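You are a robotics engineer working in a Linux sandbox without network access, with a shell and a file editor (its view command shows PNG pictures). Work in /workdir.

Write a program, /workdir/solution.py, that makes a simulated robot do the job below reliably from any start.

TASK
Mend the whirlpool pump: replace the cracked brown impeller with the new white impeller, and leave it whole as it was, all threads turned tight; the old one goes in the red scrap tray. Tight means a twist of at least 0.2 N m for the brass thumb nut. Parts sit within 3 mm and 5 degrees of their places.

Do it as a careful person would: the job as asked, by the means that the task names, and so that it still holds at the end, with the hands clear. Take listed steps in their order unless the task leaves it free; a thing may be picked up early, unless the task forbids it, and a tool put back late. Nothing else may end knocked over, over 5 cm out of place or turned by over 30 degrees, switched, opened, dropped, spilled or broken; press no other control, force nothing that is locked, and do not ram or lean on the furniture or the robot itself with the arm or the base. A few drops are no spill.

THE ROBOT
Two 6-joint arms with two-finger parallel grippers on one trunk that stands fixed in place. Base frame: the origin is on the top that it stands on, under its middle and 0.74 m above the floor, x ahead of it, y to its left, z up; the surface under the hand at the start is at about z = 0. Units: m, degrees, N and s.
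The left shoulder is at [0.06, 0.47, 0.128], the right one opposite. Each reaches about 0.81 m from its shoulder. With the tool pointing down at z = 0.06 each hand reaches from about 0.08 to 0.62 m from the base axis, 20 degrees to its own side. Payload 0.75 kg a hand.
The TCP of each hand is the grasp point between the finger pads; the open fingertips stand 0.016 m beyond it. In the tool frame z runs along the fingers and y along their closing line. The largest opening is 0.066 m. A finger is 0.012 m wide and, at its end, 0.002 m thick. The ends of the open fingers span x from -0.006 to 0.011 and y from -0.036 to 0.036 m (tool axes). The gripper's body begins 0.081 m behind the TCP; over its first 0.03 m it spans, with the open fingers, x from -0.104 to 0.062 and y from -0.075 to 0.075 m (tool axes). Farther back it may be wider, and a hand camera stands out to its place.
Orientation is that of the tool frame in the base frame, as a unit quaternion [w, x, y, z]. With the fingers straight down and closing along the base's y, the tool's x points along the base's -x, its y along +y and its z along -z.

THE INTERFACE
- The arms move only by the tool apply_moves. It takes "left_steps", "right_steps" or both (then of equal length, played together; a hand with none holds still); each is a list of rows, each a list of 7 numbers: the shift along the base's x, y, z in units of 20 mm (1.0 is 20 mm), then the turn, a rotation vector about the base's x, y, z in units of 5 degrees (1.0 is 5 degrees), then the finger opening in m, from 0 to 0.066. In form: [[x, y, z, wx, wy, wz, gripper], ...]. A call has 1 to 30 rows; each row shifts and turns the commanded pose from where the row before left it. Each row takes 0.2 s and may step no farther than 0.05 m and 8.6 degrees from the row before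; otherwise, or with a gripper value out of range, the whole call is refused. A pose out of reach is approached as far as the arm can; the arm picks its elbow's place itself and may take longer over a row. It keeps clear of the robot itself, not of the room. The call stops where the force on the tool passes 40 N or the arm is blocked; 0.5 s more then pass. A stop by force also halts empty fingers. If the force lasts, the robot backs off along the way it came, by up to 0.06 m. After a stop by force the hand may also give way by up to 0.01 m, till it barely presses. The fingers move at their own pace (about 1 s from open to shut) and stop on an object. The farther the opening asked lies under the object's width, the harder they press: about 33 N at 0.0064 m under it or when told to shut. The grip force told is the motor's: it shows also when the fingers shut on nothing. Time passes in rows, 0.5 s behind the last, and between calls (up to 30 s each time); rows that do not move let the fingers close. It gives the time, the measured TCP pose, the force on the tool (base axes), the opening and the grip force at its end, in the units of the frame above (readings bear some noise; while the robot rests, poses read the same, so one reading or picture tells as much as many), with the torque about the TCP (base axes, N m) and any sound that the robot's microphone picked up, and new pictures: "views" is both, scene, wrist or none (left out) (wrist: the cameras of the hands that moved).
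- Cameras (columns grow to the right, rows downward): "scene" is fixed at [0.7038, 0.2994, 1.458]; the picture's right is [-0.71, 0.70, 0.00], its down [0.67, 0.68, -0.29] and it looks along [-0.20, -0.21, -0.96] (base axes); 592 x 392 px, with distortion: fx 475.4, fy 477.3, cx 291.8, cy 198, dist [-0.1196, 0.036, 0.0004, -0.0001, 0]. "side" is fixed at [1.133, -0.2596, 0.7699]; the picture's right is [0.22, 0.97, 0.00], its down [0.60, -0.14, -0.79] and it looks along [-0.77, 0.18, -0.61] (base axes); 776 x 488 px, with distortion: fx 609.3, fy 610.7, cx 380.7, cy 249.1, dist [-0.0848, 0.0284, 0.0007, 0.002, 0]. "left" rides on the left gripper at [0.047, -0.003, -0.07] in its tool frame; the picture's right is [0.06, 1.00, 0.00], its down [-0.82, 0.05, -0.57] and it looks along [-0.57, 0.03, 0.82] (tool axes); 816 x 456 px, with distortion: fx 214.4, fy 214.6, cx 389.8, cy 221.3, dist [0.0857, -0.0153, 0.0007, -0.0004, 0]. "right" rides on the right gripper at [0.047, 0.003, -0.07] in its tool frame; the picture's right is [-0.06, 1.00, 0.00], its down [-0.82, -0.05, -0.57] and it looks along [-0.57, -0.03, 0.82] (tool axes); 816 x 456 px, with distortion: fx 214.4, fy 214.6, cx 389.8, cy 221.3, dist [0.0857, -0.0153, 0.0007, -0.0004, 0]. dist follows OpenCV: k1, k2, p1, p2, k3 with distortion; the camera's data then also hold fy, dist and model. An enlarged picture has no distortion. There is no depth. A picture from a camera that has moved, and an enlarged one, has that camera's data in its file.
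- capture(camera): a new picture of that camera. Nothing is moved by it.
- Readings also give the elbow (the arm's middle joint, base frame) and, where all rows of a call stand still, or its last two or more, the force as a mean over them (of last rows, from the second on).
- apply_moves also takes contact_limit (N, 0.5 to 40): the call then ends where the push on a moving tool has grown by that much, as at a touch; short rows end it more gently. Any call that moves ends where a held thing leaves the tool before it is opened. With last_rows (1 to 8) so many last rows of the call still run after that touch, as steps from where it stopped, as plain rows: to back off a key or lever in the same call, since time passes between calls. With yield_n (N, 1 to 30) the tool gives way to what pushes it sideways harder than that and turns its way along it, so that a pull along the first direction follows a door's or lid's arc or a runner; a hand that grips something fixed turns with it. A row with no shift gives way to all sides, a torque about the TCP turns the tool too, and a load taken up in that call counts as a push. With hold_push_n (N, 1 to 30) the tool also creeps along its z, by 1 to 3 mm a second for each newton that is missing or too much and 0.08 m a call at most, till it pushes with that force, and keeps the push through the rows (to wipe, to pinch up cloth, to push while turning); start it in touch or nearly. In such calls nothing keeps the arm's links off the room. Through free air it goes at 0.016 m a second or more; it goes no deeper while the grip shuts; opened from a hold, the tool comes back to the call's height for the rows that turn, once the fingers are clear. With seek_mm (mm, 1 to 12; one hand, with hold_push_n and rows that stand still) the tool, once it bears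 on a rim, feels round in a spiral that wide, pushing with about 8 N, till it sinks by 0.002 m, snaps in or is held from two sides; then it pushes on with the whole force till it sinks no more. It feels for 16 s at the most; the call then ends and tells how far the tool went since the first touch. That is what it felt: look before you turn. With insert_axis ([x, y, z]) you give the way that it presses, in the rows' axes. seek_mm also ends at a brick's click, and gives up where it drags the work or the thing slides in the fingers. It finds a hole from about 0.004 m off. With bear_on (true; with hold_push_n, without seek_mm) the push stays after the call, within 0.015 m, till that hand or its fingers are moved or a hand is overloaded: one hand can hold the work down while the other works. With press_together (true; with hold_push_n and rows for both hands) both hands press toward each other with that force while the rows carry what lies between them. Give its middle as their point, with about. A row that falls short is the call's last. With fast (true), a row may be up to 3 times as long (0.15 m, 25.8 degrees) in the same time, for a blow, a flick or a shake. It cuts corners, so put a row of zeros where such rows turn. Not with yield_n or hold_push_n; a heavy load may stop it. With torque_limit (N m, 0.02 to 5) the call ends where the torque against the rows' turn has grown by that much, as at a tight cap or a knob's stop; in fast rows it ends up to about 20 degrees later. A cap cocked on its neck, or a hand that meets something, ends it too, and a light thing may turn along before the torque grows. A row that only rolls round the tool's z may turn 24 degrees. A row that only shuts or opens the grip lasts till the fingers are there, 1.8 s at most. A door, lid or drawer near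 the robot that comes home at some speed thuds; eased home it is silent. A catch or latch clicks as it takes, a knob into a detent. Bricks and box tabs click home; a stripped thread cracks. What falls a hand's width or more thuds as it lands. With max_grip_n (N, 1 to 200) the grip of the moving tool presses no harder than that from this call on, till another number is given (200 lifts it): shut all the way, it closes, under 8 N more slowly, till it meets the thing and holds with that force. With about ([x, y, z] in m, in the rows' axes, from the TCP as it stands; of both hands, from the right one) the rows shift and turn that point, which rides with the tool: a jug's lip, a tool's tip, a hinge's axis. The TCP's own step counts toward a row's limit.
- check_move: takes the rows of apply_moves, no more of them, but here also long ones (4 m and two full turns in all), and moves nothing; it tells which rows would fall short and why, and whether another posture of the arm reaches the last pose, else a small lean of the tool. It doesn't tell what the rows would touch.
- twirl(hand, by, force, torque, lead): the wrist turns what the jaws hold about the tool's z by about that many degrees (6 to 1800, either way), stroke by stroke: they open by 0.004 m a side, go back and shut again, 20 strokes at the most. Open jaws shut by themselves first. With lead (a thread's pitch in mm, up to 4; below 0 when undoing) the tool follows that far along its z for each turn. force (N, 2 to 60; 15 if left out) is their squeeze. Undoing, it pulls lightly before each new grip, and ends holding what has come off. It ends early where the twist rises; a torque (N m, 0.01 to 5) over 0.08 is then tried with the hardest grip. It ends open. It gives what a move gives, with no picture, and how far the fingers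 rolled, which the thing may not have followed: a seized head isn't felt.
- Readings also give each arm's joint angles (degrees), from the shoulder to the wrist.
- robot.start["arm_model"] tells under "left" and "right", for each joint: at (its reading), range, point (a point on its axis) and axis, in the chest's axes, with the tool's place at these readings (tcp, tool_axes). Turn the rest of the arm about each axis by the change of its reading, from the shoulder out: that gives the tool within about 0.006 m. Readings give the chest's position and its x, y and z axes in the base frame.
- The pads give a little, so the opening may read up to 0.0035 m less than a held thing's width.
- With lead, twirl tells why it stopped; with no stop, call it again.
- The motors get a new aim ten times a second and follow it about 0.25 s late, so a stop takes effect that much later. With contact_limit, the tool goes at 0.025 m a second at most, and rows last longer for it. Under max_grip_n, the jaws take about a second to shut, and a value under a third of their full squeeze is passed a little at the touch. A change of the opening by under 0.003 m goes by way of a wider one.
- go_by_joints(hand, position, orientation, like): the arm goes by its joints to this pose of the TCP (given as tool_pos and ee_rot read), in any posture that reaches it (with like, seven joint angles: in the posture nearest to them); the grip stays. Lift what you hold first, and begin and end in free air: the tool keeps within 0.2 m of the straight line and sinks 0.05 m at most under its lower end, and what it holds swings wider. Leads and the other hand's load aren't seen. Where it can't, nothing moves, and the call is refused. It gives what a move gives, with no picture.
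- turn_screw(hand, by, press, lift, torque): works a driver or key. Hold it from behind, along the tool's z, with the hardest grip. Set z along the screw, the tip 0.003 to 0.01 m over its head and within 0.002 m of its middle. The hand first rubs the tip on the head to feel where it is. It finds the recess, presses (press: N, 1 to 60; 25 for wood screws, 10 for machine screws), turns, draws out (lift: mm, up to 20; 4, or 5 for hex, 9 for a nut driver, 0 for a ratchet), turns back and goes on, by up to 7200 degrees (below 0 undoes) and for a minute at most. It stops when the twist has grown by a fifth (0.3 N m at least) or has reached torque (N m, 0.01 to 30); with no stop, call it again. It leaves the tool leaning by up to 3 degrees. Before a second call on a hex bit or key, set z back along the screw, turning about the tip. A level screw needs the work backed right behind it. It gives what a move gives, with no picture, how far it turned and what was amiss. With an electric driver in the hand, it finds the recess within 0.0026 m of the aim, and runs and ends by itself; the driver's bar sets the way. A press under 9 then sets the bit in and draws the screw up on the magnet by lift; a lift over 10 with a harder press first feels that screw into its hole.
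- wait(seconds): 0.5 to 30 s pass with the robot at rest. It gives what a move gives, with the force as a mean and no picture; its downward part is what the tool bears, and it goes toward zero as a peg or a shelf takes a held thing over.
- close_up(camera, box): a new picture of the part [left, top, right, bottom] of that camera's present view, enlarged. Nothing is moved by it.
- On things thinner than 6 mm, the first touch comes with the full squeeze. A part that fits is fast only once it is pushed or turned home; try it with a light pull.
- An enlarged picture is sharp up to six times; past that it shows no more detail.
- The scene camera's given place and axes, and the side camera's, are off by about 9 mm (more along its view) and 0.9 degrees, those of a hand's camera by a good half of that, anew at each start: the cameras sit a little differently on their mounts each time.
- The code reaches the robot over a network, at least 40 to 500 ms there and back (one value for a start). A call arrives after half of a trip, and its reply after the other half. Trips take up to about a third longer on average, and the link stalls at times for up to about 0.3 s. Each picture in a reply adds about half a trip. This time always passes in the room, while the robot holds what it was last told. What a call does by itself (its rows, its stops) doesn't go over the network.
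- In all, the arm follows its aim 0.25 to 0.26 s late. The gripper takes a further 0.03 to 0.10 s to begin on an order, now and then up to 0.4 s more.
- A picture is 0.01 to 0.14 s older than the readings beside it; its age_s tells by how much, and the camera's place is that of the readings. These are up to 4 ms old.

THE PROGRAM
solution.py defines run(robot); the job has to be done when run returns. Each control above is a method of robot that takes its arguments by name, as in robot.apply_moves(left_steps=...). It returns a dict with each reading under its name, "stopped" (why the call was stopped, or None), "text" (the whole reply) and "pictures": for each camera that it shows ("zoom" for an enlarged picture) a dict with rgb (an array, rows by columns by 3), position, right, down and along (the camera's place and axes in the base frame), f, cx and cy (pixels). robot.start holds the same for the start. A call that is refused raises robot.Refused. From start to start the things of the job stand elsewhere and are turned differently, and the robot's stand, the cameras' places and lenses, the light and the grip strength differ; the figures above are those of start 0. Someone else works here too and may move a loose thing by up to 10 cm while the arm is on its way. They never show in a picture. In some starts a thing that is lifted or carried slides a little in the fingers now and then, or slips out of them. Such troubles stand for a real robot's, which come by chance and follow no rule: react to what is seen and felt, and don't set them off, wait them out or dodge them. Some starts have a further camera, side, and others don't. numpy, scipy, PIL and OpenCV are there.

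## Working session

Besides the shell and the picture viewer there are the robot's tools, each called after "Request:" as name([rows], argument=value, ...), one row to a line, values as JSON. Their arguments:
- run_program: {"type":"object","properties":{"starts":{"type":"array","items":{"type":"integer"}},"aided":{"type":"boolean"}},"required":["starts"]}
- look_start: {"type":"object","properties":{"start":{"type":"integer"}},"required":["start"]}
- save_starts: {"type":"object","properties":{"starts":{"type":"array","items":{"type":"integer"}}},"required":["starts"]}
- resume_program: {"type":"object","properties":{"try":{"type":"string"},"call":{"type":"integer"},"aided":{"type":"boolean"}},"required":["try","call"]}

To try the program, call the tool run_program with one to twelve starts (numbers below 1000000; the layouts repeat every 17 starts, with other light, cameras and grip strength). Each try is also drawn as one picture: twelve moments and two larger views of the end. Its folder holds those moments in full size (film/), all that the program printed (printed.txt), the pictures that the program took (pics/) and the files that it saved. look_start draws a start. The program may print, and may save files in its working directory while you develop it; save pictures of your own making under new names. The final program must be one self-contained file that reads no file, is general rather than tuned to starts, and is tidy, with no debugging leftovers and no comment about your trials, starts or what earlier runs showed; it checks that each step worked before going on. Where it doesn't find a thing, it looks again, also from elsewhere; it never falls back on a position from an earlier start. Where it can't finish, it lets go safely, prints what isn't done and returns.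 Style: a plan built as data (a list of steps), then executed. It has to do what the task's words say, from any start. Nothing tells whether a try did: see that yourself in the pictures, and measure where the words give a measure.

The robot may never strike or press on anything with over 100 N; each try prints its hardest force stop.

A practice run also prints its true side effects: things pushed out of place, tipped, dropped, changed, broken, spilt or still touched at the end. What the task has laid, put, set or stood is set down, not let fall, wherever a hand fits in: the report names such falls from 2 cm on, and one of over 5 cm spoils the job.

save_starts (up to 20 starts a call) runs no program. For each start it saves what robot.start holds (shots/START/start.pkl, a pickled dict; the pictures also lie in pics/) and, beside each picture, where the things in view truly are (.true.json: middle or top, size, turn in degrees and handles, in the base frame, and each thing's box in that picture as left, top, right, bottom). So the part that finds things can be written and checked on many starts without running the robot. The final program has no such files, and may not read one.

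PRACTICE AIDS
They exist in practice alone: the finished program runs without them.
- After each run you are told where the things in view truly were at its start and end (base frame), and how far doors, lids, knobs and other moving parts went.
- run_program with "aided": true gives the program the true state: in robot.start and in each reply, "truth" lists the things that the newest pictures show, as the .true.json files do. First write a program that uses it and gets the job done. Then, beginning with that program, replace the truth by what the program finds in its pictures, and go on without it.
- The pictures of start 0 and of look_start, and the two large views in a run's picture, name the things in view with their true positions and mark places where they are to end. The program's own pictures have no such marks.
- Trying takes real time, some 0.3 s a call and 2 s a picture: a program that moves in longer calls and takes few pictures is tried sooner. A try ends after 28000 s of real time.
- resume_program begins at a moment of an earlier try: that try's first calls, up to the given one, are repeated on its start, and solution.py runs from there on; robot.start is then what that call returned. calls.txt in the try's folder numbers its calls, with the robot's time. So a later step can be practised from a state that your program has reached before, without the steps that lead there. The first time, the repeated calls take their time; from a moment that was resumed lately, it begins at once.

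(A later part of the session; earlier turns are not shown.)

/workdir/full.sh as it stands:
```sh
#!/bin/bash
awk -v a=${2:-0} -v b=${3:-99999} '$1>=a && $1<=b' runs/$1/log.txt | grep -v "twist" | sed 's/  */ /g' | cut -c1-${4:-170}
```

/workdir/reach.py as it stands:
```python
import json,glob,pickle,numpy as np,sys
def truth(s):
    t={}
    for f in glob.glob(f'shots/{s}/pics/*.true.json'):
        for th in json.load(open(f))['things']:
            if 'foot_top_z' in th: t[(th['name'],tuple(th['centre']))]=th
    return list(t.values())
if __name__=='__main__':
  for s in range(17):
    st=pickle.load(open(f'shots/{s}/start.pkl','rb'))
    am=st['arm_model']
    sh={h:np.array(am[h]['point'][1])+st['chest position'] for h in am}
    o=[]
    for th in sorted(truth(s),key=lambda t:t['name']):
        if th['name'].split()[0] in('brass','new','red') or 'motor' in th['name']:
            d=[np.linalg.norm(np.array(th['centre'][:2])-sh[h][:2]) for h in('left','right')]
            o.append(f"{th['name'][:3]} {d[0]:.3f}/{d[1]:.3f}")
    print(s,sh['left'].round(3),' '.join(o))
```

```bash
cd /workdir; cat src/g_job.py src/h_plan.py
```

```text
# ---------------------------------------------------------------- handling

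SEATED, TIGHT_ENOUGH, TIGHT = 0.13, 0.27, 0.36
FEELING = [(0, 0, 0), (0, 0, 1), (0, 0, -1), (1, 0, 0), (-1, 0, 0), (0, 1, 0), (0, -1, 0), (0, 0, 2), (0, 0, -2),
           (2, 0, 0), (-2, 0, 0)]


class Strokes:
    """The turning of a nut by a hand that only rolls its wrist, to and fro between two angles.

    Fingers that roll on round a nut which stands still work their way off it, so the last turn goes step by step.
    Loosening and tightening are done about the roll at which a leaning hand sits square on the nut.
    """

    def __init__(self, arm, first, last):
        self.arm, self.start, self.first, self.last = arm, arm.aim, first, last
        self.way, self.idle = np.sign(last - first), [0.05]
        self.square = np.clip(0, min(first, last) + 15, max(first, last) - 15) - 10 * self.way
        self.count = int(np.ceil(300 / abs(last - first)))
        self.round = self.count * abs(last - first)

    def rolls(self, start, end, pace=23.0):
        return np.linspace(start, end, int(np.ceil(abs(end - start) / pace)) + 1)

    def roll(self, rolls, press=0.0):
        """Rolls the shut hand through these angles; gives the torque beyond that of a nut which runs freely."""
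        self.arm.send([SHUT, *shifted(rolled(self.start, np.subtract(rolls, self.first)), -UP * press)])
        if self.arm.width < 0.018:
            raise Trouble("the fingers have no nut between them")
        return self.arm.torque - np.clip(np.median(self.idle), 0, 0.1)

    def regrip(self, start, end):
        self.arm.send([STROKE_GAP, *rolled(self.start, self.rolls(start, end) - self.first)])

    def spin(self, press=0.0):
        """Runs the nut about once round, pressing down by so much."""
        for _ in range(self.count):
            self.roll(self.rolls(self.first, self.last), press)
            self.idle.append(self.arm.torque)
            self.regrip(self.last, self.first)

    def loosen(self):
        end = self.square + 24 * self.way
        self.regrip(self.first, self.square)
        self.roll(self.rolls(self.square, end, 6))
        self.regrip(end, self.first)

    def run_home(self):
        """Turns the nut about once round, unless it meets its seat before; tells whether it does."""
        for _ in range(self.count):
            self.roll([self.first])
            for roll in self.rolls(self.first, self.last)[1:]:
                if self.roll([roll]) > SEATED:
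                    self.regrip(roll, self.first)
                    return True
            self.regrip(self.last, self.first)
        return False

    def draw_tight(self):
        """Turns on in small steps while the torque grows; tells whether the nut is tight, and then stays there."""
        self.regrip(self.first, self.square)
        torques = [self.roll([self.square])]
        for roll in self.square + self.way * np.arange(2, 25, 2):
            torques.append(self.roll([roll]))
            if max(torques) > TIGHT or (len(torques) > 3 and max(torques[-2:]) < max(SEATED, max(torques) - 0.06)):
                break
        if max(torques) < TIGHT_ENOUGH:
            self.regrip(roll, self.first)
        return max(torques) >= TIGHT_ENOUGH


class Job(Bench):
    """The steps of the repair. Each can be taken up again from wherever a trouble has left it."""

    def approach(self, arm, part, facing):
        """Brings the open hand over a part and measures it; tells whether it is about where it was thought to be."""
        self.prepare(arm)
        planned, arm.opening = part.at, part.opening
        self.go(arm, shifted(facing, part.middle + UP * part.rise))
        if part.on_pump is not None:
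            self.see_pump(arm, part, 0.03)
        else:
            self.see_part(arm, part, 0.03)
            if not arm.levelled and tilt_of(part.at) < 10:
                part.at = arm.level(part.at)
        return norm((part.at - planned)[:2, 3]) < 0.025

    def hover(self, arm, part, facing):
        """Holds the fingertips just above a part, exactly over it."""
        for _ in range(4):
            arm.settle(shifted(facing, part.middle + UP * (part.rise - 0.018)))
            self.see_part(arm, part)
            if norm((grip_of(arm.tool)[0] - part.middle)[:2]) < 1.5 * MM:
                return

    def straddle(self, arm, part, facing):
        """Sets the open fingers round a part, coming straight down."""
        for _ in range(3):
            self.hover(arm, part, facing)
            arm.rise((part.middle - grip_of(arm.tool)[0])[2])
            self.see_part(arm, part)
            if norm((grip_of(arm.tool)[0] - part.middle)[:2]) < 3 * MM:
                return
            arm.rise(part.rise)
        raise Trouble(f"the fingers do not get round {part.name}")

    def choose_grip(self, part, goals):
        """The arm and facing to take a part with: for one of the goals if possible, else to lay it better."""
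        if part.lost:
            self.locate(part)
        grips = [(*self.room.best_grip(part, goals, self.arm), part.endwise)
                 for part.endwise in (False, True)[:1 + (60 < tilt_of(part.at) < 120)]]
        _, arm, facing, part.endwise = min(grips, key=lambda grip: grip[0])
        if not arm:
            part.lost = part.on_pump is None
            raise Trouble(f"no arm can take {part.name}")
        return arm, facing

    def preview(self, arm, cover, facing, goals):
        """Measures the pump from the pose in which the hand will bring the cover, and then see little of it."""
        grasp = cover.grasp(shifted(facing, cover.middle))
        cost, goal = self.room.best_goal(arm, cover, grasp, goals)
        if np.isfinite(cost) and goal[2, 3] > DECK / 2:
            self.prepare(arm)
            arm.opening, tool = cover.opening, shifted(goal, UP * 0.04) @ inverse(grasp)
            self.go(arm, tool)
            arm.settle(tool, tries=1)
            self.see_pump(arm, span=0.03)

    def pick(self, part, goals):
        """Takes up a part, if possible in a grip that suits one of the goals."""
        for _ in range(3):
            arm, facing = self.choose_grip(part, goals)
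            if part.name == LID:
                self.preview(arm, part, facing, goals)
            if self.approach(arm, part, facing):
                break
        self.straddle(arm, part, facing)
        arm.send([SHUT])
        if abs(arm.width - part.width) > 0.005:
            raise Trouble(f"the fingers did not close on {part.name}")
        gripped, mounted, part.on_pump = arm.aim, part.on_pump, None
        arm.load, arm.grasp = part, part.grasp(arm.tool)
        if mounted is not None:
            rest = NUT_LOOSE if part.shape is NUT else part.seat[2, 3]
            if not arm.pull(0.009, 24) or self.see_pump(arm, part)[2, 3] < rest + 2.5 * MM:
                arm.send(between(arm.aim, gripped, 0.01))
                part.on_pump, part.thread = mounted, 500
                self.let_go(arm)
                raise Trouble(f"{part.name} does not come off")
        arm.rise(part.rise - (0.015 if mounted is not None else 0))

    def let_go(self, arm):
        """Takes the load off the hand, opens it and draws it up."""
        part, arm.load = arm.load, None
        arm.send([pose(arm.leading(arm.tool)[:3, 3], arm.aim[:3, :3]), part.opening])
        arm.rise(part.rise)

    def put_down(self, arm, goals):
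        """Sets the held part down at the best of the goals and sees that it is there."""
        part = arm.load
        cost, goal = self.room.best_goal(arm, part, arm.grasp, goals)
        if not np.isfinite(cost):
            raise Trouble(f"there is no room to put {part.name} down")
        self.go(arm, shifted(goal, UP * part.rise) @ inverse(arm.grasp))
        self.see_load(arm, arm.look())
        arm.follow(between(arm.as_true(arm.aim), shifted(goal, UP * 0.008) @ inverse(arm.grasp), 0.012))
        arm.note_lag()
        if not arm.press(0.033, 4, 3 * MM):
            raise Trouble(f"nothing bears {part.name}")
        self.let_go(arm)
        if tilt_of(goal) < 15:
            self.see_part(arm, part, 0.012)
        else:
            self.locate(part)

    def cost(self, arm, goals):
        return self.room.best_goal(arm, arm.load, arm.grasp, goals)[0]

    def set_aside(self, arm):
        """Sets the held part down on the table."""
        self.put_down(arm, min(self.room.ways_aside(arm.load), key=lambda goals: self.cost(arm, goals)))

    def fetch(self, part, goals):
        """Gets a part into a hand so that it can reach one of the goals, by way of the table if need be; gives the arm."""
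        for _ in range(12):
            arm = self.laden
            if not arm:
                self.pick(part, goals)
                continue
            self.see_load(arm, arm.look())
            if arm.load is part and np.isfinite(self.cost(arm, goals)):
                return arm
            self.set_aside(arm)
        raise Trouble(f"{part.name} can't be brought where it belongs")

    def align(self, part, place, tolerance):
        """Holds the part in the hand at a pose of the pump's frame."""
        arm = self.arm
        for _ in range(4):
            arm.settle(self.room.pump @ place @ inverse(arm.grasp), tolerance, 4)
            miss = (self.see_pump(arm, part) - place)[:3, 3]
            if norm(miss[:2]) < tolerance and abs(miss[2]) < 3 * MM:
                return

    def slip_on(self, part, tip, rest, force, play):
        """Lowers a part over its studs or its shaft, from their tip to where it rests, and leaves it there.

        Where it meets the tip instead, it feels round in steps of the play that it has.
        """
        room = self.room
        arm = self.fetch(part, room.seats(part))
        _, goal = room.best_goal(arm, part, arm.grasp, room.seats(part))
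        seat = shifted(inverse(room.pump) @ goal, -UP * part.seat[2, 3])
        self.go(arm, room.pump @ shifted(seat, UP * (tip + 0.03)) @ inverse(arm.grasp))
        self.see_pump(arm, part, 0.03)
        for ahead, left, round_about in FEELING:
            yaw = grip_of(inverse(room.pump) @ arm.tool)[1]
            place = shifted(seat, play * (ahead * heading(yaw) + left * heading(yaw + 90)) + UP * (tip + 0.006))
            self.align(part, place @ upright((0, 0, 0), round_about * play / MM), play / 2)
            arm.press(tip - rest + 0.022, force)
            height = self.see_pump(arm, part)[2, 3]
            if height < tip - 0.003 and height > rest + 0.002:
                arm.press(height - rest + 0.005, force / 2)
                height = self.see_pump(arm, part)[2, 3]
            if height < rest + 0.004:
                part.on_pump = shifted(seat, UP * rest)
                self.let_go(arm)
                return
            arm.rise(tip - height + 0.03)
        raise Trouble(f"{part.name} does not go on")

    def check_seat(self, part):
        """Sees that a part sits in its place on the pump."""
        seen = inverse(part.on_pump) @ self.see_pump(self.arm, part)
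        if norm(seen[:3, 3]) > 2.2 * MM or tilt_of(seen) > 3.5 or abs(yaw_of(seen)) > 4:
            part.on_pump = part.on_pump @ seen
            raise Trouble(f"{part.name} does not sit right")

    def set_round(self, nut, way):
        """Sets the open fingers round a nut, ready to turn it counterclockwise (1) or clockwise (-1)."""
        for _ in range(3):
            arm, facing, *rolls = self.room.stance(nut)
            first, last = rolls[::way]
            facing, = rolled(facing, [first])
            if self.approach(arm, nut, facing):
                break
        self.straddle(arm, nut, facing)
        return Strokes(arm, first, last)

    def recentre(self, nut, strokes):
        """Measures how high a nut is screwed, and brings the hand back to its middle."""
        self.see_part(strokes.arm, nut, 0.006)
        miss = grip_of(strokes.arm.tool)[0] - nut.middle
        strokes.start = shifted(strokes.start, -np.clip(miss * [0.7, 0.7, 0.5], -3 * MM, 3 * MM))
        strokes.arm.send([strokes.start])
        return nut.on_pump[2, 3]

    def unscrew(self, nut):
        strokes = self.set_round(nut, 1)
        height = nut.on_pump[2, 3]
        for count in range(16):
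            if count % 3 == 0 and height < NUT_LOOSE - 4 * MM:
                strokes.loosen()
            strokes.spin()
            nut.thread -= strokes.round
            height = self.recentre(nut, strokes)
            if height < NUT_LOOSE - 2 * MM:
                nut.thread = max(nut.thread, 360)
            if nut.thread <= 0:
                break
        self.leave(nut)

    def tighten(self, nut):
        strokes = self.set_round(nut, -1)
        height, tight = nut.on_pump[2, 3], False
        for count in range(1, 13):
            seated = False
            if height > NUT_TIGHT + 1.7 * MM and count * strokes.round < 2000:
                strokes.spin(3 * MM * (height > NUT_LOOSE - 1.5 * MM))
            else:
                seated = strokes.run_home()
            height = self.recentre(nut, strokes)
            tight = seated and strokes.draw_tight()
            if tight:
                break
        self.leave(nut)
        height = self.see_pump(strokes.arm, nut, 0.008)[2, 3]
        if not tight or height > NUT_TIGHT + 2.5 * MM:
            nut.thread = 400 + (NUT_LOOSE - height) / MM * 400
            raise Trouble(f"{nut.name} does not screw down")

    def leave(self, nut):
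        self.arm.send([nut.opening])
        self.arm.rise(nut.rise)

    # ---- the steps of the plan

    def lay_aside(self, name):
        part = self.parts[name]
        if part.on_pump is not None and part.thread > 0 and part.shape is NUT:
            self.unscrew(part)
        if not self.laden:
            self.pick(part, self.room.spots(part))
        self.see_load(self.arm, self.arm.look())
        self.set_aside(self.arm)

    def scrap(self, name):
        part, room = self.parts[name], self.room
        self.fetch(part, room.in_tray())
        self.find_tray()
        self.put_down(self.fetch(part, room.in_tray()), room.in_tray())
        self.find_tray()
        if norm((part.at - room.tray)[:2, 3]) > 0.045 or tilt_of(part.at) > 12:
            raise Trouble(f"{name} does not lie in the tray")

    def fit_impeller(self, name):
        part = self.parts[name]
        self.slip_on(part, SHAFT_TIP, part.seat[2, 3], 20, 1.4 * MM)
        self.check_seat(part)

    def fit_cover(self, name):
        part = self.parts[name]
        self.slip_on(part, STUD_TIP, 0.0, 8, 1.8 * MM)
        self.check_seat(part)

    def screw_on(self, name):
        nut = self.parts[name]
        if nut.on_pump is not None and nut.thread > 0:
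            self.unscrew(nut)
        if nut.on_pump is None:
            self.slip_on(nut, STUD_TIP, NUT_LOOSE, 8, 0.9 * MM)
        self.tighten(nut)

    # ---- after a trouble

    def recover(self):
        """Frees the hand from whatever it touches, and finds the pump again if that is lost."""
        arm = self.arm
        if arm:
            if not arm.load:
                arm.send([min(max(arm.width + 0.015, 0.045), OPEN)])
            arm.rise(0.045)
            if arm.load and (arm.load.name == LID or not self.pump_measured):
                self.set_aside(arm)
        if self.room.pump is not None and not self.pump_measured:
            self.survey()
            self.overlook()
            self.survey()

    def give_up(self):
        """Sets down what is still held, and takes the hands away."""
        if self.laden:
            self.set_aside(self.laden)
        self.withdraw()


# ---------------------------------------------------------------- the plan

PLAN = [
    ("find the things on the table", Job.survey),
    ("look the pump over", Job.overlook),
    ("map the table", Job.survey),
    *[(f"unscrew {nut} and lay it aside", Job.lay_aside, nut) for nut in NUTS],
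    ("lift the cover off and lay it aside", Job.lay_aside, LID),
    ("pull the brown impeller off and put it in the red tray", Job.scrap, OLD),
    ("push the white impeller onto the shaft", Job.fit_impeller, NEW),
    ("put the cover back", Job.fit_cover, LID),
    *[(f"screw {nut} on tight", Job.screw_on, nut) for nut in NUTS],
    ("take the hands away", Job.withdraw),
]
ATTEMPTS = 6


def attempt(job, action, *arguments):
    """Takes one action; tells whether it worked, and prints why if it didn't."""
    try:
        action(job, *arguments)
    except (Trouble, job.robot.Refused) as trouble:
        print(f"  {trouble}")
        return False
    return True


def run(robot):
    job = Job(robot)
    for number, (title, action, *arguments) in enumerate(PLAN):
        print(title)
        for _ in range(ATTEMPTS):
            if attempt(job, action, *arguments):
                break
            attempt(job, Job.recover)
        else:
            attempt(job, Job.give_up)
            print("Not done:", "; ".join(step[0] for step in PLAN[number:]))
            return
    print("The pump is mended.")
```

```bash
cd /workdir; cat exp/dev.py exp/x3.py; cat ov.py; cat fake.py
```

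```text
# ---- development logging (not part of the final program)
import pickle,time
np.set_printoptions(precision=4,suppress=True,linewidth=200)
REC=[];LOG=[];NOW={'p':0,'t':0,'n':0,'depth':0}
def mm(v): return ' '.join(f'{x*1000:.1f}' for x in v)
def ps(at): return f"[{mm(at[:3,3])}] y{yaw_of(at):.1f} ax({np.degrees(np.arcsin(at[0,2])):.1f},{np.degrees(np.arcsin(at[1,2])):.1f})"+(' DOWN' if at[2,2]<0 else '')
def say(*a): LOG.append(f"{NOW['n']:4d} {NOW['t']:6.1f} "+' '*NOW['depth']+' '.join(map(str,a)))
class Proxy:
    def __init__(s,robot): s.r=robot;s.start=robot.start;s.Refused=robot.Refused
    def __getattr__(s,k):
        f=getattr(s.r,k)
        def g(**kw):
            NOW['n']+=1;r=f(**kw);NOW['t']=r.get('time_s',NOW['t'])
            for p in (r.get('pictures') or {}).values(): p['call']=NOW['p'];NOW['p']+=1
            if k=='capture' and r.get('truth'):
                T=[f"{t['name'].split()[-1][:4]} {mm(t['centre']).replace('.0','')} y{t['yaw']:.0f} t{t['tilt']:.0f}" for t in r['truth'] if 'yaw' in t and 'tilt' in t]
                new=[t for t in T if t not in NOW.setdefault('T',[])];NOW['T']=(NOW['T']+new)[-14:]
                if new: say('TRUTH',' | '.join(new))
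            return r
        return g
_vi=View.__init__
def vi(s,p): _vi(s,p);s.call=p.get('call')
View.__init__=vi
_note=Arm.note
def note(a,r):
    _note(a,r);a.fresh=True
Arm.note=note
_send=Arm.send
def send(a,moves,*k):
    try: return _send(a,moves,*k)
    finally:
        r=a.reply;_,y,l=grip_of(a.tool);h=[x for x in r['text'].split('\n') if 'heard' in x]
        say(f">{a.side[0]} {len(moves)} p[{mm(a.read[:3,3])}] y{y:.0f} l{l:.0f} lag[{mm((a.read-a.aim)[:3,3])}] {turn_vector(a.read@inverse(a.aim)).round(1)} w{a.width*1000:.1f} g{r[a.side+'_grasp_force']:.0f} F{r[a.side+'_force']} T{a.torque:.2f}",(r['stopped'] or '')[:90],*h)
Arm.send=send
def plain(shape): return [('L',b.profile,b.place,b.facets,b.arc) if isinstance(b,Lathe) else ('R',b.ends,b.count,b.sign) for b in shape]
def tag(shape): return 'nut' if shape is NUT else 'imp' if shape is IMPELLER else 'cov' if shape is COVER else f'pump{len(shape)}'
_fit=Arm.fit
def fit(a,views,shape,guess,slack):
    at,share=_fit(a,views,shape,guess,slack)
    REC.append(dict(n=NOW['n'],tag=tag(shape),views=[(v.call,cv2.imencode('.png',v.hidden)[1]) for v in views],shape=plain(shape),camera=a.camera,guess=guess,slack=slack,at=at,share=share,tool=a.tool,width=a.width))
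    say(f"#{len(REC)-1} {tag(shape)} {share:.2f} {ps(at)}");return at,share
Arm.fit=fit
_sp=search_pattern
def search_pattern(view,camera,pattern,*a):
    r=_sp(view,camera,pattern,*a);say('pattern',pattern[0][1],len(pattern),f'{r[0]:.2f}',ps(r[1]));return r
def show(x):
    if isinstance(x,Part): return x.name[4:]
    if isinstance(x,Arm): return x.side
    if isinstance(x,np.ndarray): return ps(x) if x.shape==(4,4) else ''
    if isinstance(x,(float,np.floating)): return f'{x:.4g}'
    if isinstance(x,(list,tuple)): return '('+' '.join(show(y) for y in x[:5])+')'
    return str(x) if isinstance(x,(int,str,bool,np.bool_)) else ''
def spy(cls,name,enter=True,result=False):
    f=getattr(cls,name)
    def g(s,*a,**k):
        if enter: say(name.upper(),*[show(x) for x in a if not isinstance(x,(list,tuple))]);NOW['depth']+=1
        try: r=f(s,*a,**k)
        except Trouble as e:
            if not hasattr(e,'said'): e.said=1;say('!!TROUBLE',e);print(f"   (call {NOW['n']}, t {NOW['t']})")
            raise
        finally: NOW['depth']-=enter
        if result and r is not None: say('=',name,show(r))
        return r
    setattr(cls,name,g)
for n in 'survey overlook lay_aside scrap fit_impeller fit_cover screw_on withdraw pick preview inspect see_tray set_aside put_down slip_on align check_seat set_round unscrew tighten recover give_up locate let_go'.split():
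    if hasattr(Job,n): spy(Job,n)
for n in ('see_pump','recentre'): spy(Job,n,False,True)
for n in ('stance','best_grip'): spy(Room,n,False,True)
_bg=Room.best_grip
def bg(s,part,*a):
    r=_bg(s,part,*a)
    if r[1] and tilt_of(part.at)>15: say('  tilt',round(tilt_of(part.at)),'endwise',part.endwise,'yaw/lean',np.round(grip_of(r[2])[1:]),'gap',round(1000*s.clearance(r[1],shifted(r[2],part.middle),part.opening,part)))
    return r
Room.best_grip=bg
spy(Strokes,'draw_tight',True,True);spy(Strokes,'loosen');spy(Strokes,'run_home',True,True);spy(Job,'changes',True,False);spy(Arm,'calibrate',False,True)
_lv=Arm.level
def lv(a,at):
    r=_lv(a,at);say('twist',turn_vector(a.twist).round(1));return r
Arm.level=lv
_run=run
def run(robot):
    t=time.time()
    try: _run(Proxy(robot))
    finally:
        open('log.txt','w').write('\n'.join(LOG)+'\n');pickle.dump(REC,open('rec.pkl','wb'));print('sim',NOW['t'],'real',round(time.time()-t),'cpu',round(time.process_time()))

# ---- experiment: one nut is let go above its stud several times and set on the stud again
RNG={}
def drop(job):
    nut=job.parts[RNG['nut']];rng=RNG['rng']
    if nut.on_pump is not None and nut.thread>0: job.unscrew(nut)
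    if not job.laden: job.pick(nut,job.room.spots(nut))
    arm=job.laden;arm.follow([shifted(arm.tool,rng.uniform(.003,.013)*heading(rng.uniform(0,360))+UP*rng.uniform(0,.015))])
    arm.load=None;nut.lost=True;arm.send([0.04]);job.recover();print('   dropped',NOW['n'],NOW['t'])
def back(job):
    nut=job.parts[RNG['nut']]
    if nut.on_pump is None: job.slip_on(nut,STUD_TIP,NUT_LOOSE,8,0.9*MM)
    nut.thread=0
PLAN=PLAN[:3]+[('drop',drop),('back',back)]*4+[PLAN[-1]]
_run2=run
def run(robot):
    RNG['rng']=np.random.default_rng(int(robot.start['pictures']['scene']['rgb'].sum())%1000);RNG['nut']=NUTS[RNG['rng'].integers(3)];_run2(robot)
# overlays of recorded fits: python3 ov.py RUN idx idx ...  (idx or idx.z for the zoom)
from vt2 import *
from vt import *
def unplain(p): return [Lathe(*b[1:]) if b[0]=='L' else Ridge(*(b[1]/MM),b[2],b[3]) for b in p]
def rundir(run): return glob.glob(f'/workdir/runs/{run}*')[0]
def views_of(run,r):
    vs=[]
    for call,h in r['views']:
        v=View(loadpic(sorted([f for f in glob.glob(f'{rundir(run)}/pics/*.png') if '/000_' not in f],key=lambda f:int(f.split('/')[-1].split('_')[0]))[call]));v.hidden=cv2.imdecode(h,0);vs.append(v)
    return vs
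if __name__=='__main__':
    run=sys.argv[1];R=pickle.load(open(rundir(run)+'/rec.pkl','rb'));ims=[]
    for a in sys.argv[2:]:
        r=R[int(a.split('.')[0])];v=views_of(run,r)[-1 if '.' in a else 0]
        im=draw(v,unplain(r['shape']),inverse(r['camera'])@r['at']);im=cv2.resize(im,(816,456));cv2.putText(im,f"{a} {r['tag']} {r['share']:.2f}",(5,22),0,.7,(255,255,0),2);ims.append(im)
    save(ims,2 if len(ims)>1 else 1)
# offline stand-in for the robot: perfect vision, crude contacts; checks logic, row limits and planning
from vt2 import *
import vt,time,sys,io,contextlib
exec(open('/workdir/reach.py').read().split("if __name__")[0])
G=vt.__dict__
from vt import *
def scenefile(n):
    for d in sorted(glob.glob('runs/011_start*')+[d for d in glob.glob('runs/*_start*') if int(d[5:8])>=17]):
        f=[f for f in sorted(glob.glob(d+'/pics/0*_scene.png')) if '000_' not in f]
        if f and int(d.split('start')[1])%17==n: return f[0]
    return f'shots/{n}/pics/000_scene.png'
class Refused(Exception): pass
class Fake:
    Refused=Refused
    def __init__(s,n,seed=0,move=False):
        s.start=pickle.load(open(f'shots/{n}/start.pkl','rb'));s.n=n;s.t=0;s.rng=np.random.default_rng(seed)
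        T=truth(n);g=lambda k:[t for t in T if k in t['name']]
        U=lambda t,z:upright([*t['centre'][:2],z],t['yaw'])
        s.pump=U(g('motor')[0],DECK);s.leaf=U(g('leaflet')[0],0);w=g('white')[0];s.white=U(w,w['centre'][2]-.016)
        s.scene=View(loadpic(scenefile(n)))
        s.tray=U(g('red')[0],0) if g('red') else SP(s.scene,s.scene.pose,TRAY_COLOURS,np.array([.25,0,0]),.6,.02,np.arange(0,180,20))[1]
        s.parts=pump_parts()
        for p in s.parts.values(): p.at=s.pump@p.seat if p.on_pump is not None else s.white
        s.cmd={h:toolpose(s.start,h) for h in('left','right')};s.w={h:.066 for h in s.cmd};s.held={h:None for h in s.cmd};s.act=dict(s.cmd);s.tq=0;s.calls=0;s.pics=0;s.note=[]
    def stud(s,p):
        return p.shape is NUT and min(norm((s.pump@k-p.at)[:2,3]) for k in STUDS)<.003 and .13<p.at[2,3]<DECK+.0211
    def reply(s,h,stopped=None,text=''):
        r={'time_s':s.t,'stopped':stopped,'text':text}
        for k in s.cmd:
            x,y,z,w=Rotation.from_matrix(s.act[k][:3,:3]).as_quat()
            r.update({k+'_tool_pos':s.act[k][:3,3].tolist(),k+'_ee_rot':[w,x,y,z],k+'_width':s.w[k],k+'_joint angles':[0]*7,k+'_force':[0,0,(s.act[k][2,3]-s.cmd[k][2,3])*2000],k+'_wrist_torque':[0,0,s.tq]})
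        return r
    def apply_moves(s,left_steps=None,right_steps=None,max_grip_n=None):
        h='left' if left_steps else 'right';rows=left_steps or right_steps;assert 1<=len(rows)<=30;s.calls+=1;s.t+=.9;arm=[a for a in s.job.arms if a.side==h][0]
        for r in rows:
            d,w=np.array(r[:3])*.02,np.array(r[3:6])*5;c=s.cmd[h];s.t+=.2
            assert norm(d)<=.05 and 0<=r[6]<=.066 and (norm(w)<=8.6 or(norm(w)<=24 and norm(d)<1e-6 and norm(np.cross(w,c[:3,2]))<1e-3)),r
            s.cmd[h]=c=pose(c[:3,3]+d,turn(w)@c[:3,:3]);s.act[h]=c.copy()
            if np.isinf(arm.strain(c)): s.note.append(f'strain@{s.t:.0f}{h[0]}{np.round([*grip_of(c)[0],*grip_of(c)[1:]],2).tolist()}') if not s.note or not s.note[-1].startswith('strain') else 0
            g=s.job.room.clearance(arm,c,r[6],None,False) if 0 else 0
            if r[6]>.03:
                s.w[h]=r[6];s.held[h]=None;s.tq=0
            elif not s.held[h]:
                s.t+=.6;p=min(s.parts.values(),key=lambda p:norm(p.middle-grip_of(c)[0]))
                if norm(p.middle-grip_of(c)[0])<.012: s.held[h]=[p,inverse(c)@p.at];s.w[h]=p.width
                else: s.w[h]=0
            if s.held[h]:
                p,g=s.held[h];at=c@g
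                if s.stud(p):
                    dy=wrap(yaw_of(at)-yaw_of(p.at));z=p.at[2,3]-DECK
                    if z<NUT_LOOSE-1e-5 or (abs(dy)>1 and z<NUT_LOOSE+1e-5):
                        z=min(z+dy/360*MM*.96,NUT_LOOSE);p.at=upright([*p.at[:2,3],DECK+max(z,NUT_TIGHT)],yaw_of(at))
                        if z<NUT_TIGHT:
                            s.tq=min(s.tq+abs(dy)*.1,.6)
                        continue
                r_=norm((at-s.pump)[:2,3]);low=0 if r_>.1 else DECK+(NUT_LOOSE if p.shape is NUT else p.seat[2,3])
                up=max(0,low-at[2,3]);s.act[h]=shifted(c,UP*up);p.at=s.act[h]@g
        return s.reply(h)
    def go_by_joints(s,hand,position,orientation,like):
        w,x,y,z=orientation;n=pose(position,Rotation.from_quat([x,y,z,w]).as_matrix());assert norm(turn_vector(n@inverse(s.cmd[hand])))<3,turn_vector(n@inverse(s.cmd[hand]))
        s.cmd[hand]=s.act[hand]=n;return s.reply(hand)
    def capture(s,camera):
        s.pics+=1;return {'pictures':{'scene':loadpic(scenefile(s.n))}}
SP=G['search_pattern']
def sp(view,camera,pattern,middle,*a):
    return 1.0,(F.leaf if pattern is LEAFLET_COLOURS else F.tray if pattern is TRAY_COLOURS else F.parts[NEW].at if pattern is IMPELLER_COLOURS else upright(F.pump[:3,3])).copy()
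def fit(arm,views,shape,guess,slack):
    if shape is NUT or shape is IMPELLER or shape is COVER:
        p=min([p for p in F.parts.values() if p.shape is shape],key=lambda p:norm((p.at-guess)[:3,3]))
        if norm((p.at-guess)[:3,3])>.03: return guess,.1
        per=p.period or .01;d=yaw_of(inverse(p.at)@guess)
        return p.at@upright((0,0,0),round(d/per)*per),.8
    return F.pump.copy(),.8
def look(arm,point=None,radius=0): F.pics+=1+(point is not None);F.t+=.6;return [None]
def cal(arm): arm.calibrated=True;return 1
G['search_pattern']=sp;Arm.fit=fit;Arm.find=lambda arm,v,shape,gs,span,sl,keep=4:fit(arm,v,shape,gs[len(gs)//2],sl);Arm.look=look;Arm.mask=lambda*a:None;Arm.calibrate=cal
init=Job.__init__
def ji(self,robot): init(self,robot);robot.job=self
Job.__init__=ji
def spy(cls,name,fmt):
    f=getattr(cls,name)
    def g(self,*a,**k):
        r=f(self,*a,**k);m=fmt(self,a,r)
        if m: F.note.append(m)
        return r
    setattr(cls,name,g)
spy(Room,'stance',lambda s,a,r:f"T{r[0].side[0]}{grip_of(r[1])[2]:.0f}/{r[3]-r[2]:.0f}")
spy(Room,'best_grip',lambda s,a,r:f"G{a[0].name[4:7]}:{r[1].side[0]}{grip_of(r[2])[2]:.0f},{wrap(grip_of(r[2])[1]-bearing(a[0].middle-r[1].shoulder)):.0f}c{r[0]:.0f}" if r[1] else 'Gnone')
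spy(Job,'put_down',lambda s,a,r:f"P({a[0].tool[0,3]:.2f},{a[0].tool[1,3]:.2f})")
def rt(s,a,r):
    g=s.clearance(a[0],shifted(np.array(r),-.012*UP),a[0].opening,laden=a[0].load is not None).min()
    return f'gap{g*1000:.0f}' if g<.005 and s.floor==0 else ''
spy(Room,'route',rt)
if __name__=='__main__':
  for n in map(int,sys.argv[1:]) if sys.argv[1:] else range(17):
    F=Fake(n);t=time.time();out=io.StringIO()
    try:
        with contextlib.redirect_stdout(out): G['run'](F)
    finally: print(n,f'{F.t:.0f}s calls {F.calls} pics {F.pics} cpu {time.time()-t:.0f}',' '.join(F.note),[l for l in out.getvalue().split('\n') if l.startswith(('  ','Not'))][:8],flush=True)
```

```bash
cd /workdir; ./full.sh 023_start1 215 322 200
```

```text
 215 332.0 >l 1 p[294.5 148.6 178.8] y-124 l110 lag[-1.8 0.7 3.6] [-0.5 0.4 -0.8] w25.6 g33 F[-0.7, -0.8, 3.4] T-0.01 
 216 332.8 >l 1 p[294.7 148.4 176.6] y-124 l110 lag[-1.6 0.5 3.9] [-0.5 0.5 -0.7] w25.6 g33 F[-0.8, 0.5, 4.1] T-0.01 
 217 333.6 >l 1 p[294.6 148.4 173.5] y-124 l110 lag[-1.7 0.5 3.3] [-0.4 0.5 -0.7] w25.6 g33 F[-1.1, 0.3, 3.0] T-0.02 
 218 334.4 >l 1 p[294.5 148.5 171.7] y-124 l110 lag[-1.8 0.6 4.0] [-0.5 0.3 -0.7] w25.6 g33 F[1.3, 0.1, 3.3] T-0.00 
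 219 335.2 >l 1 p[294.4 148.2 169.3] y-123 l110 lag[-1.9 0.3 4.1] [-0.7 0.2 -0.6] w25.6 g33 F[-0.3, 1.1, 5.2] T0.03 
 220 336.0 >l 1 p[294.4 148.2 169.3] y-123 l111 lag[-1.9 0.3 6.6] [-0.9 0.3 -0.5] w25.6 g33 F[-4.5, 0.6, 8.3] T0.05 
 221 336.8 >l 1 p[294.4 148.1 169.2] y-123 l111 lag[-1.9 0.2 9.0] [-1.2 0.4 -0.5] w25.6 g32 F[-4.9, 0.8, 11.2] T0.06 
 222 336.8 TRUTH nut 297 145 166 y120 t0 | leaf 368 -354 133 y128 t0
 223 336.8 #72 nut 0.73 [289.6 140.8 140.8] y-123.4 ax(0.1,0.6)
 223 336.8 #73 pump11 0.69 [305.4 65.0 128.4] y121.2 ax(-0.2,0.2)
 223 336.8 = see_pump [73.0 -25.7 12.8] y115.5 ax(0.2,-0.5)
 223 336.8 LET_GO left
 224 338.5 >l 2 p[293.9 147.6 166.7] y-124 l110 lag[-2.7 0.4 1.3] [-0.2 0.9 -0.9] w45.7 g0 F[-1.6, 0.6, 0.3] T-0.02 
 225 340.1 >l 5 p[294.5 147.0 207.8] y-124 l110 lag[-2.1 -0.2 -5.6] [ 0.4 1.7 -1. ] w45.7 g0 F[4.8, -1.3, -7.4] T0.03 
 225 340.1 PICK second nut
 225 340.1 = best_grip (1.392 left [0.0 0.0 7.0] y0.0 ax(0.0,-0.0) DOWN)
 226 347.6 >l 24 p[286.6 143.3 226.2] y-70 l-0 lag[-3.0 2.2 0.4] [-0.1 1. -0.2] w45.7 g0 F[-6.5, 9.7, -6.2] T-0.04 
 227 347.6 TRUTH moto 313 68 81 y122 t0 | tray 469 -146 7 y129 t0
 227 347.6 #74 pump12 0.88 [308.2 61.7 136.7] y119.4 ax(0.9,0.4)
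 227 347.6 #75 nut 0.87 [295.7 138.9 148.9] y-125.6 ax(0.4,0.6)
 227 347.6 = see_pump [73.4 -26.8 12.5] y115.0 ax(0.5,0.2)
 228 351.7 >l 7 p[297.7 139.7 217.2] y-69 l-0 lag[-1.2 1.4 5.0] [-0.6 0.8 -0.2] w45.7 g0 F[1.0, -1.6, 5.7] T0.01 
 229 353.7 >l 7 p[297.4 139.4 216.6] y-70 l0 lag[-1.0 1.4 5.1] [-0.7 0.5 -0. ] w45.7 g0 F[0.7, -1.1, 5.4] T-0.02 
 230 353.7 TRUTH nut 247 27 160 y122 t0
 231 353.7 #76 nut 0.81 [297.0 139.7 148.6] y99.4 ax(-0.3,0.1)
 232 355.6 >l 4 p[297.2 138.7 186.1] y-70 l0 lag[-1.2 0.7 5.6] [-0.7 0.5 -0. ] w45.7 g0 F[0.6, -0.6, 5.4] T-0.05 
 234 355.6 #77 nut 0.79 [297.0 139.4 148.4] y99.4 ax(-0.1,0.5)
 235 357.1 >l 1 p[297.1 139.2 184.5] y-70 l-0 lag[-1.3 1.2 4.0] [-0.5 0.7 -0. ] w26.0 g33 F[-0.7, 1.8, 4.2] T-0.01 
 236 357.9 >l 1 p[297.1 139.2 184.5] y-69 l-0 lag[-1.3 1.2 -2.0] [-0.2 0.8 0.1] w26.0 g34 F[-4.9, 5.2, -9.3] T0.04 
 237 358.7 >l 1 p[296.8 139.7 190.7] y-69 l-1 lag[-1.6 1.7 -1.8] [0.1 1. 0.1] w26.0 g33 F[-4.4, 6.8, -6.4] T-0.01 
 238 359.5 >l 1 p[296.3 140.3 195.0] y-69 l-1 lag[-2.1 2.3 -3.5] [0.3 1.3 0.1] w26.0 g33 F[-6.0, 6.7, -7.3] T-0.00 
 239 359.5 TRUTH nut 296 146 177 y120 t0
 240 359.5 #78 nut 0.87 [296.1 140.5 158.5] y-69.5 ax(0.1,0.4)
 240 359.5 #79 pump11 0.87 [309.6 62.2 136.1] y119.3 ax(-0.1,-0.1)
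 240 359.5 = see_pump [74.9 -26.5 22.3] y171.2 ax(0.3,-0.4)
 241 361.4 >l 4 p[296.5 140.1 229.4] y-69 l-1 lag[-1.9 2.1 -2.1] [0.1 1.1 0.2] w26.0 g34 F[-5.1, 7.2, -6.8] T0.03 
 242 362.2 >l 1 p[288.0 143.8 227.7] y-69 l-2 lag[1.8 -2.2 -5.0] [0.5 1.3 0. ] w26.0 g34 F[9.2, -12.7, 2.5] T0.02 
 243 363.2 >l 1 p[286.4 145.1 229.0] y-69 l-2 lag[0.2 -0.9 -3.7] [0.3 1.4 0. ] w39.7 g0 F[5.5, -7.0, 0.5] T0.00 heard: thud
 243 363.2 RECOVER
 244 364.3 >l 1 p[286.2 145.3 229.2] y-69 l-2 lag[-0.0 -0.7 -3.5] [0.4 1.4 0. ] w54.7 g0 F[2.0, -3.4, -1.4] T0.00 
 245 365.9 >l 5 p[284.7 147.5 278.3] y-69 l-1 lag[-1.5 1.5 0.6] [-0.1 1.1 0. ] w54.7 g0 F[-6.2, 9.9, -7.8] T-0.03 
 245 365.9 SLIP_ON second nut 0.021 0.012 8 0.0009
 245 365.9 PICK second nut
 245 365.9 LOCATE second nut
 245 365.9 INSPECT second nut 
 246 369.5 >l 3 p[288.0 140.6 306.8] y-55 l-0 lag[-2.3 0.5 0.6] [-0.2 0.9 -0.2] w65.4 g0 F[-7.0, 11.1, -9.8] T-0.02 
 247 369.5 TRUTH nut 374 20 160 y122 t0 | nut 161 196 11 y75 t77 | tray 54 190 15 y122 t0
 247 369.5 pattern brass 2 0.75 [360.7 14.4 136.2] y0.0 ax(0.0,0.0)
 248 369.5 TRUTH impe 489 -131 20 y-72 t0
 249 369.5 #80 nut 0.81 [393.6 -14.5 170.7] y-2.5 ax(-48.5,31.7)
 250 369.5 TRUTH cove 314 68 167 y122 t0
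 250 369.5 pattern brass 2 0.70 [283.0 264.1 0.0] y0.0 ax(0.0,0.0)
 250 369.5 CHANGES
 250 369.5 WITHDRAW
 251 379.5 >l 12 p[298.1 470.4 336.4] y-0 l15 lag[-0.3 0.5 4.6] [-0.9 0.3 -0.4] w65.4 g0 F[6.3, -0.1, 6.8] T0.02 
 252 379.5 INSPECT second nut 
 253 385.4 >l 18 p[135.8 185.1 172.0] y-75 l-0 lag[-3.2 4.6 2.0] [0.2 1. 0. ] w65.4 g0 F[-2.3, 9.0, -2.4] T0.02 
 254 385.4 pattern brass 2 1.00 [166.0 185.3 0.0] y0.0 ax(0.0,0.0)
 256 385.4 #81 nut 0.77 [175.6 179.4 6.2] y10.4 ax(-59.8,25.8)
 256 385.4 = best_grip (17.92 left [-3.1 1.6 6.1] y153.2 ax(26.5,-13.0) DOWN)
 256 385.4 tilt 75 endwise False yaw/lean [-207. -30.] gap 5
 256 385.4 = best_grip (75.44 left [-0.1 -0.6 7.0] y-100.7 ax(0.9,4.9) DOWN)
 256 385.4 tilt 75 endwise True yaw/lean [-101. -5.] gap 4
 257 396.4 >l 23 p[144.2 194.5 76.8] y-206 l-29 lag[-2.4 0.5 7.5] [1.2 0.6 0.6] w45.7 g0 F[-0.6, -1.3, 5.9] T0.05 
 259 396.4 #82 nut 0.69 [168.6 179.2 7.9] y9.9 ax(-58.9,26.4)
 260 399.8 >l 7 p[138.5 192.8 56.0] y-206 l-30 lag[-2.5 -0.1 7.6] [1. 0.1 0.3] w45.7 g0 F[-1.0, -0.7, 4.5] T-0.09 
 261 401.8 >l 7 p[140.3 194.5 53.1] y-207 l-30 lag[-2.0 0.3 7.4] [1.1 0.1 0.4] w45.7 g0 F[-1.0, -0.9, 4.1] T-0.02 
 263 401.8 #83 nut 0.80 [167.4 178.9 7.9] y9.7 ax(-58.7,26.6)
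 264 404.2 >l 7 p[139.6 194.7 52.3] y-206 l-30 lag[-1.3 0.9 6.5] [1. 0.1 0.8] w45.7 g0 F[-0.4, -2.9, 3.5] T-0.07 
 265 406.3 >l 7 p[137.8 193.8 53.5] y-207 l-30 lag[-2.5 0.4 7.1] [1. 0.3 0.5] w45.7 g0 F[-0.8, -0.8, 3.2] T-0.08 
 267 406.3 #84 nut 0.80 [167.8 178.8 7.9] y9.8 ax(-58.8,26.6)
 268 408.4 >l 4 p[139.5 181.1 44.4] y-206 l-32 lag[0.0 0.0 0.0] [0. 0. 0.] w45.8 g0 F[-0.5, 2.7, 0.6] T0.03 stopped in row 4 (left hand): the force on the tool passed its limit at 40 N (the readings
 268 408.4 !!TROUBLE the left arm was stopped in row 4 (left hand): the force on the tool passed its limit at 40 N (the readings are from after the stop); the commanded pose is now the measured one
 268 408.4 RECOVER
 269 409.4 >l 1 p[139.1 180.9 44.5] y-206 l-32 lag[-0.4 -0.2 0.1] [ 0.2 -0. -0.2] w60.4 g0 F[0.9, -0.3, 1.1] T0.08 
 270 411.0 >l 5 p[138.6 183.6 83.5] y-206 l-32 lag[-0.9 2.5 -5.9] [ 1.2 -0.3 -0.6] w60.4 g0 F[0.0, -0.4, -8.0] T-0.04 
 270 411.0 SLIP_ON second nut 0.021 0.012 8 0.0009
 270 411.0 PICK second nut
 270 411.0 = best_grip (26.03 left [-3.6 1.9 5.7] y152.4 ax(30.5,-15.4) DOWN)
 270 411.0 tilt 75 endwise False yaw/lean [-208. -35.] gap 2
 270 411.0 = best_grip (82.78 left [0.4 1.8 6.8] y-102.1 ax(-3.1,-14.7) DOWN)
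 270 411.0 tilt 75 endwise True yaw/lean [-102. 15.] gap 2
 271 417.3 >l 11 p[138.8 192.8 73.4] y-208 l-35 lag[0.2 -1.3 2.4] [-0.1 -0.1 -0.2] w45.5 g0 F[-0.5, -1.3, 4.7] T0.06 
 272 417.3 TRUTH tray 55 172 15 y121 t0
 273 417.3 #85 nut 0.77 [167.0 179.4 7.1] y10.0 ax(-58.8,26.3)
 274 420.7 >l 7 p[139.9 191.8 48.0] y-208 l-36 lag[0.0 -2.3 2.7] [-0.5 -0.2 -0.2] w45.5 g0 F[0.2, -2.1, 3.9] T-0.09 
 275 422.9 >l 7 p[137.9 195.0 52.2] y-207 l-35 lag[0.2 -1.8 2.5] [-0.4 -0.3 0. ] w45.5 g0 F[0.0, -1.7, 4.8] T0.10 
 276 422.9 TRUTH impe 313 68 155 y122 t0
 277 422.9 #86 nut 0.82 [166.1 178.8 7.1] y9.9 ax(-58.7,26.4)
 278 424.6 >l 3 p[138.6 186.4 35.7] y-206 l-37 lag[0.9 -10.4 15.8] [-3.8 -0.3 1. ] w45.0 g0 F[-2.0, 7.9, 33.9] T0.42 
 279 424.6 TRUTH tray 58 164 15 y120 t0
 280 424.6 #87 nut 0.81 [165.8 179.5 6.1] y9.8 ax(-58.5,26.4)
 281 426.6 >l 5 p[137.9 199.5 62.7] y-208 l-34 lag[0.2 2.7 -5.2] [ 1. -0.1 -0.5] w45.7 g0 F[0.3, -0.5, -8.3] T-0.06 
 282 428.6 >l 7 p[136.7 194.7 51.7] y-208 l-35 lag[0.1 -2.0 2.8] [-0.6 -0. -0.2] w45.7 g0 F[-1.9, -2.0, 3.1] T-0.10 
 283 428.6 TRUTH tray 55 173 15 y121 t0
 284 428.6 #88 nut 0.83 [166.4 179.2 7.2] y9.8 ax(-58.6,26.5)
 285 430.3 >l 3 p[137.6 186.2 36.0] y-206 l-36 lag[1.0 -10.5 16.4] [-4. -0.1 1.5] w44.9 g0 F[-1.5, 9.4, 34.3] T0.45 
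 286 430.3 TRUTH tray 58 165 15 y120 t0
 287 430.3 #89 nut 0.81 [165.7 179.4 6.0] y9.9 ax(-58.5,26.4)
 288 432.3 >l 5 p[136.9 199.9 62.0] y-208 l-34 lag[0.3 3.2 -5.6] [ 0.9 -0.2 -0.3] w45.4 g0 F[0.2, -0.4, -7.7] T-0.08 
 289 434.3 >l 7 p[136.3 194.0 51.4] y-208 l-35 lag[-0.1 -2.6 2.6] [-0.6 -0.2 -0.2] w45.4 g0 F[-1.6, -1.6, 4.7] T0.03 
 290 434.3 TRUTH tray 55 173 15 y120 t0 | leaf 368 -354 133 y128 t0
 291 434.3 #90 nut 0.82 [166.4 178.9 7.2] y9.8 ax(-58.6,26.5)
 292 435.9 >l 3 p[137.3 186.3 36.4] y-206 l-37 lag[0.9 -10.3 16.5] [-4. -0.2 1.1] w44.9 g0 F[-2.6, 9.5, 34.3] T0.48 
 293 435.9 TRUTH moto 313 68 81 y122 t0
 294 435.9 #91 nut 0.82 [165.7 179.6 6.2] y9.7 ax(-58.4,26.5)
 295 437.9 >l 5 p[136.8 199.8 62.2] y-208 l-34 lag[0.4 3.2 -5.7] [ 0.9 -0.3 -0.2] w45.6 g0 F[0.9, 0.2, -7.1] T-0.04 
 295 437.9 !!TROUBLE the fingers do not get round the second nut
 295 437.9 RECOVER
 296 439.1 >l 1 p[136.7 199.9 63.1] y-208 l-34 lag[0.3 3.3 -4.8] [ 1. -0.1 -0.3] w60.7 g0 F[-1.3, -0.9, -6.6] T-0.05 
 297 440.7 >l 5 p[136.5 199.0 106.8] y-208 l-34 lag[0.1 2.4 -6.1] [ 1. 0.1 -0.2] w60.7 g0 F[1.2, 0.1, -7.2] T-0.08 
 297 440.7 SLIP_ON second nut 0.021 0.012 8 0.0009
 297 440.7 PICK second nut
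 297 440.7 = best_grip (26.58 left [-3.6 1.9 5.7] y152.3 ax(30.5,-15.4) DOWN)
 297 440.7 tilt 74 endwise False yaw/lean [-208. -35.] gap 2
 297 440.7 = best_grip (83.68 left [0.4 1.8 6.8] y-102.4 ax(-3.2,-14.6) DOWN)
 297 440.7 tilt 74 endwise True yaw/lean [-102. 15.] gap 2
 298 446.1 >l 10 p[136.0 192.9 72.3] y-208 l-35 lag[-0.6 -2.0 2.7] [-0.4 -0.1 -0.2] w45.6 g0 F[0.0, -2.0, 5.4] T0.11 
 299 446.1 TRUTH nut 247 27 160 y122 t0
 300 446.1 #92 nut 0.78 [166.8 179.0 6.8] y10.0 ax(-58.9,26.2)
 301 449.3 >l 7 p[137.3 193.8 52.7] y-208 l-35 lag[-0.3 -2.7 3.3] [-0.4 -0.2 -0.3] w45.6 g0 F[-0.4, -1.4, 3.2] T-0.09 
 303 449.3 #93 nut 0.68 [166.2 178.4 7.6] y9.8 ax(-58.7,26.5)
 304 450.9 >l 3 p[138.1 186.1 36.3] y-206 l-37 lag[0.5 -10.4 16.8] [-3.9 -0.2 1. ] w44.6 g0 F[-2.2, 8.3, 34.1] T0.45 
 305 450.9 TRUTH tray 58 165 15 y119 t0
 306 450.9 #94 nut 0.82 [165.7 179.8 6.4] y9.8 ax(-58.5,26.5)
 307 452.9 >l 5 p[138.0 200.2 62.2] y-208 l-34 lag[0.4 3.7 -5.3] [ 1. -0.2 -0.5] w45.4 g0 F[1.2, 0.1, -7.9] T-0.05 
 308 454.9 >l 7 p[137.2 195.8 51.1] y-207 l-35 lag[0.4 -1.8 2.4] [-0.6 -0.2 -0.1] w45.4 g0 F[-1.0, -1.3, 5.4] T0.05 
 309 456.9 >l 7 p[137.0 195.2 51.6] y-208 l-35 lag[0.6 -1.9 2.5] [-0.5 -0.2 -0. ] w45.4 g0 F[-0.3, -1.4, 5.0] T0.05 
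 310 456.9 TRUTH nut 374 20 160 y122 t0 | tray 55 174 15 y120 t0
 311 456.9 #95 nut 0.84 [166.3 179.2 7.4] y9.8 ax(-58.7,26.5)
 312 458.4 >l 3 p[137.4 186.4 36.5] y-206 l-37 lag[1.0 -10.7 16.4] [-4.2 -0.3 1.2] w44.9 g0 F[-3.3, 9.0, 34.5] T0.48 
 313 458.4 TRUTH nut 161 196 11 y75 t77 | tray 58 166 15 y119 t0
 314 458.4 #96 nut 0.82 [165.6 179.4 6.4] y9.8 ax(-58.5,26.5)
 315 460.6 >l 5 p[136.2 200.1 62.9] y-208 l-34 lag[-0.2 3.0 -5.2] [ 0.9 -0.2 -0.5] w45.5 g0 F[-0.1, 0.2, -7.2] T-0.07 
 316 462.6 >l 7 p[136.6 194.9 51.4] y-208 l-35 lag[0.6 -1.8 2.1] [-0.5 -0.2 -0.2] w45.5 g0 F[0.4, -1.6, 5.1] T0.02 
 317 462.6 TRUTH cove 314 68 167 y122 t0 | impe 489 -131 20 y-72 t0
 318 462.6 #97 nut 0.82 [166.2 179.1 7.0] y9.7 ax(-58.6,26.6)
 319 464.2 >l 3 p[137.1 186.2 36.6] y-206 l-37 lag[1.1 -10.5 16.5] [-4.1 -0.2 1.3] w45.1 g0 F[-2.7, 8.5, 33.7] T0.46 
 320 464.2 TRUTH impe 313 68 155 y122 t0 | tray 57 166 15 y119 t0
 321 464.2 #98 nut 0.82 [165.6 179.8 6.4] y9.9 ax(-58.6,26.3)
 322 466.2 >l 5 p[136.9 200.6 62.3] y-208 l-34 lag[0.9 3.9 -5.8] [ 0.9 -0.3 -0.3] w45.6 g0 F[1.4, 0.1, -6.8] T-0.07 
 322 466.2 !!TROUBLE the fingers do not get round the second nut
 322 466.2 RECOVER
```

```bash
cd /workdir; grep pattern runs/023_start1/log.txt | head -12; ls runs/023_start1 runs/023_start1/film | head -40
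```

```text
   4   10.9 pattern dark 4 0.92 [346.7 50.8 135.0] y0.0 ax(0.0,0.0)
   4   10.9 pattern paper 4 1.00 [396.5 -372.0 0.0] y127.6 ax(0.0,0.0)
   4   10.9 pattern red 3 1.00 [114.0 167.9 0.0] y125.5 ax(0.0,0.0)
   4   10.9 pattern pale 2 1.00 [522.9 -148.0 0.0] y0.0 ax(0.0,0.0)
   6   20.1 pattern dark 4 0.84 [321.7 67.1 135.0] y0.0 ax(0.0,0.0)
  10   32.0 pattern dark 4 0.92 [346.7 50.8 135.0] y0.0 ax(0.0,0.0)
  10   32.0 pattern paper 4 1.00 [358.6 -350.0 0.0] y127.7 ax(0.0,0.0)
  10   32.0 pattern red 3 1.00 [76.2 190.9 0.0] y126.6 ax(0.0,0.0)
  10   32.0 pattern pale 2 1.00 [484.6 -125.1 0.0] y0.0 ax(0.0,0.0)
  83  180.1     pattern brass 2 0.94 [221.6 150.1 136.7] y0.0 ax(0.0,0.0)
  86  180.1     pattern brass 2 0.95 [194.2 152.9 0.0] y0.0 ax(0.0,0.0)
 247  369.5     pattern brass 2 0.75 [360.7 14.4 136.2] y0.0 ax(0.0,0.0)
runs/023_start1:
calls.txt
film
film.png
log.txt
pics
printed.txt
rec.pkl
solution.py

runs/023_start1/film:
00_0s.png
01_20s.png
02_53s.png
03_85s.png
04_113s.png
05_149s.png
06_195s.png
07_243s.png
08_301s.png
09_380s.png
10_475s.png
11_558s.png
```

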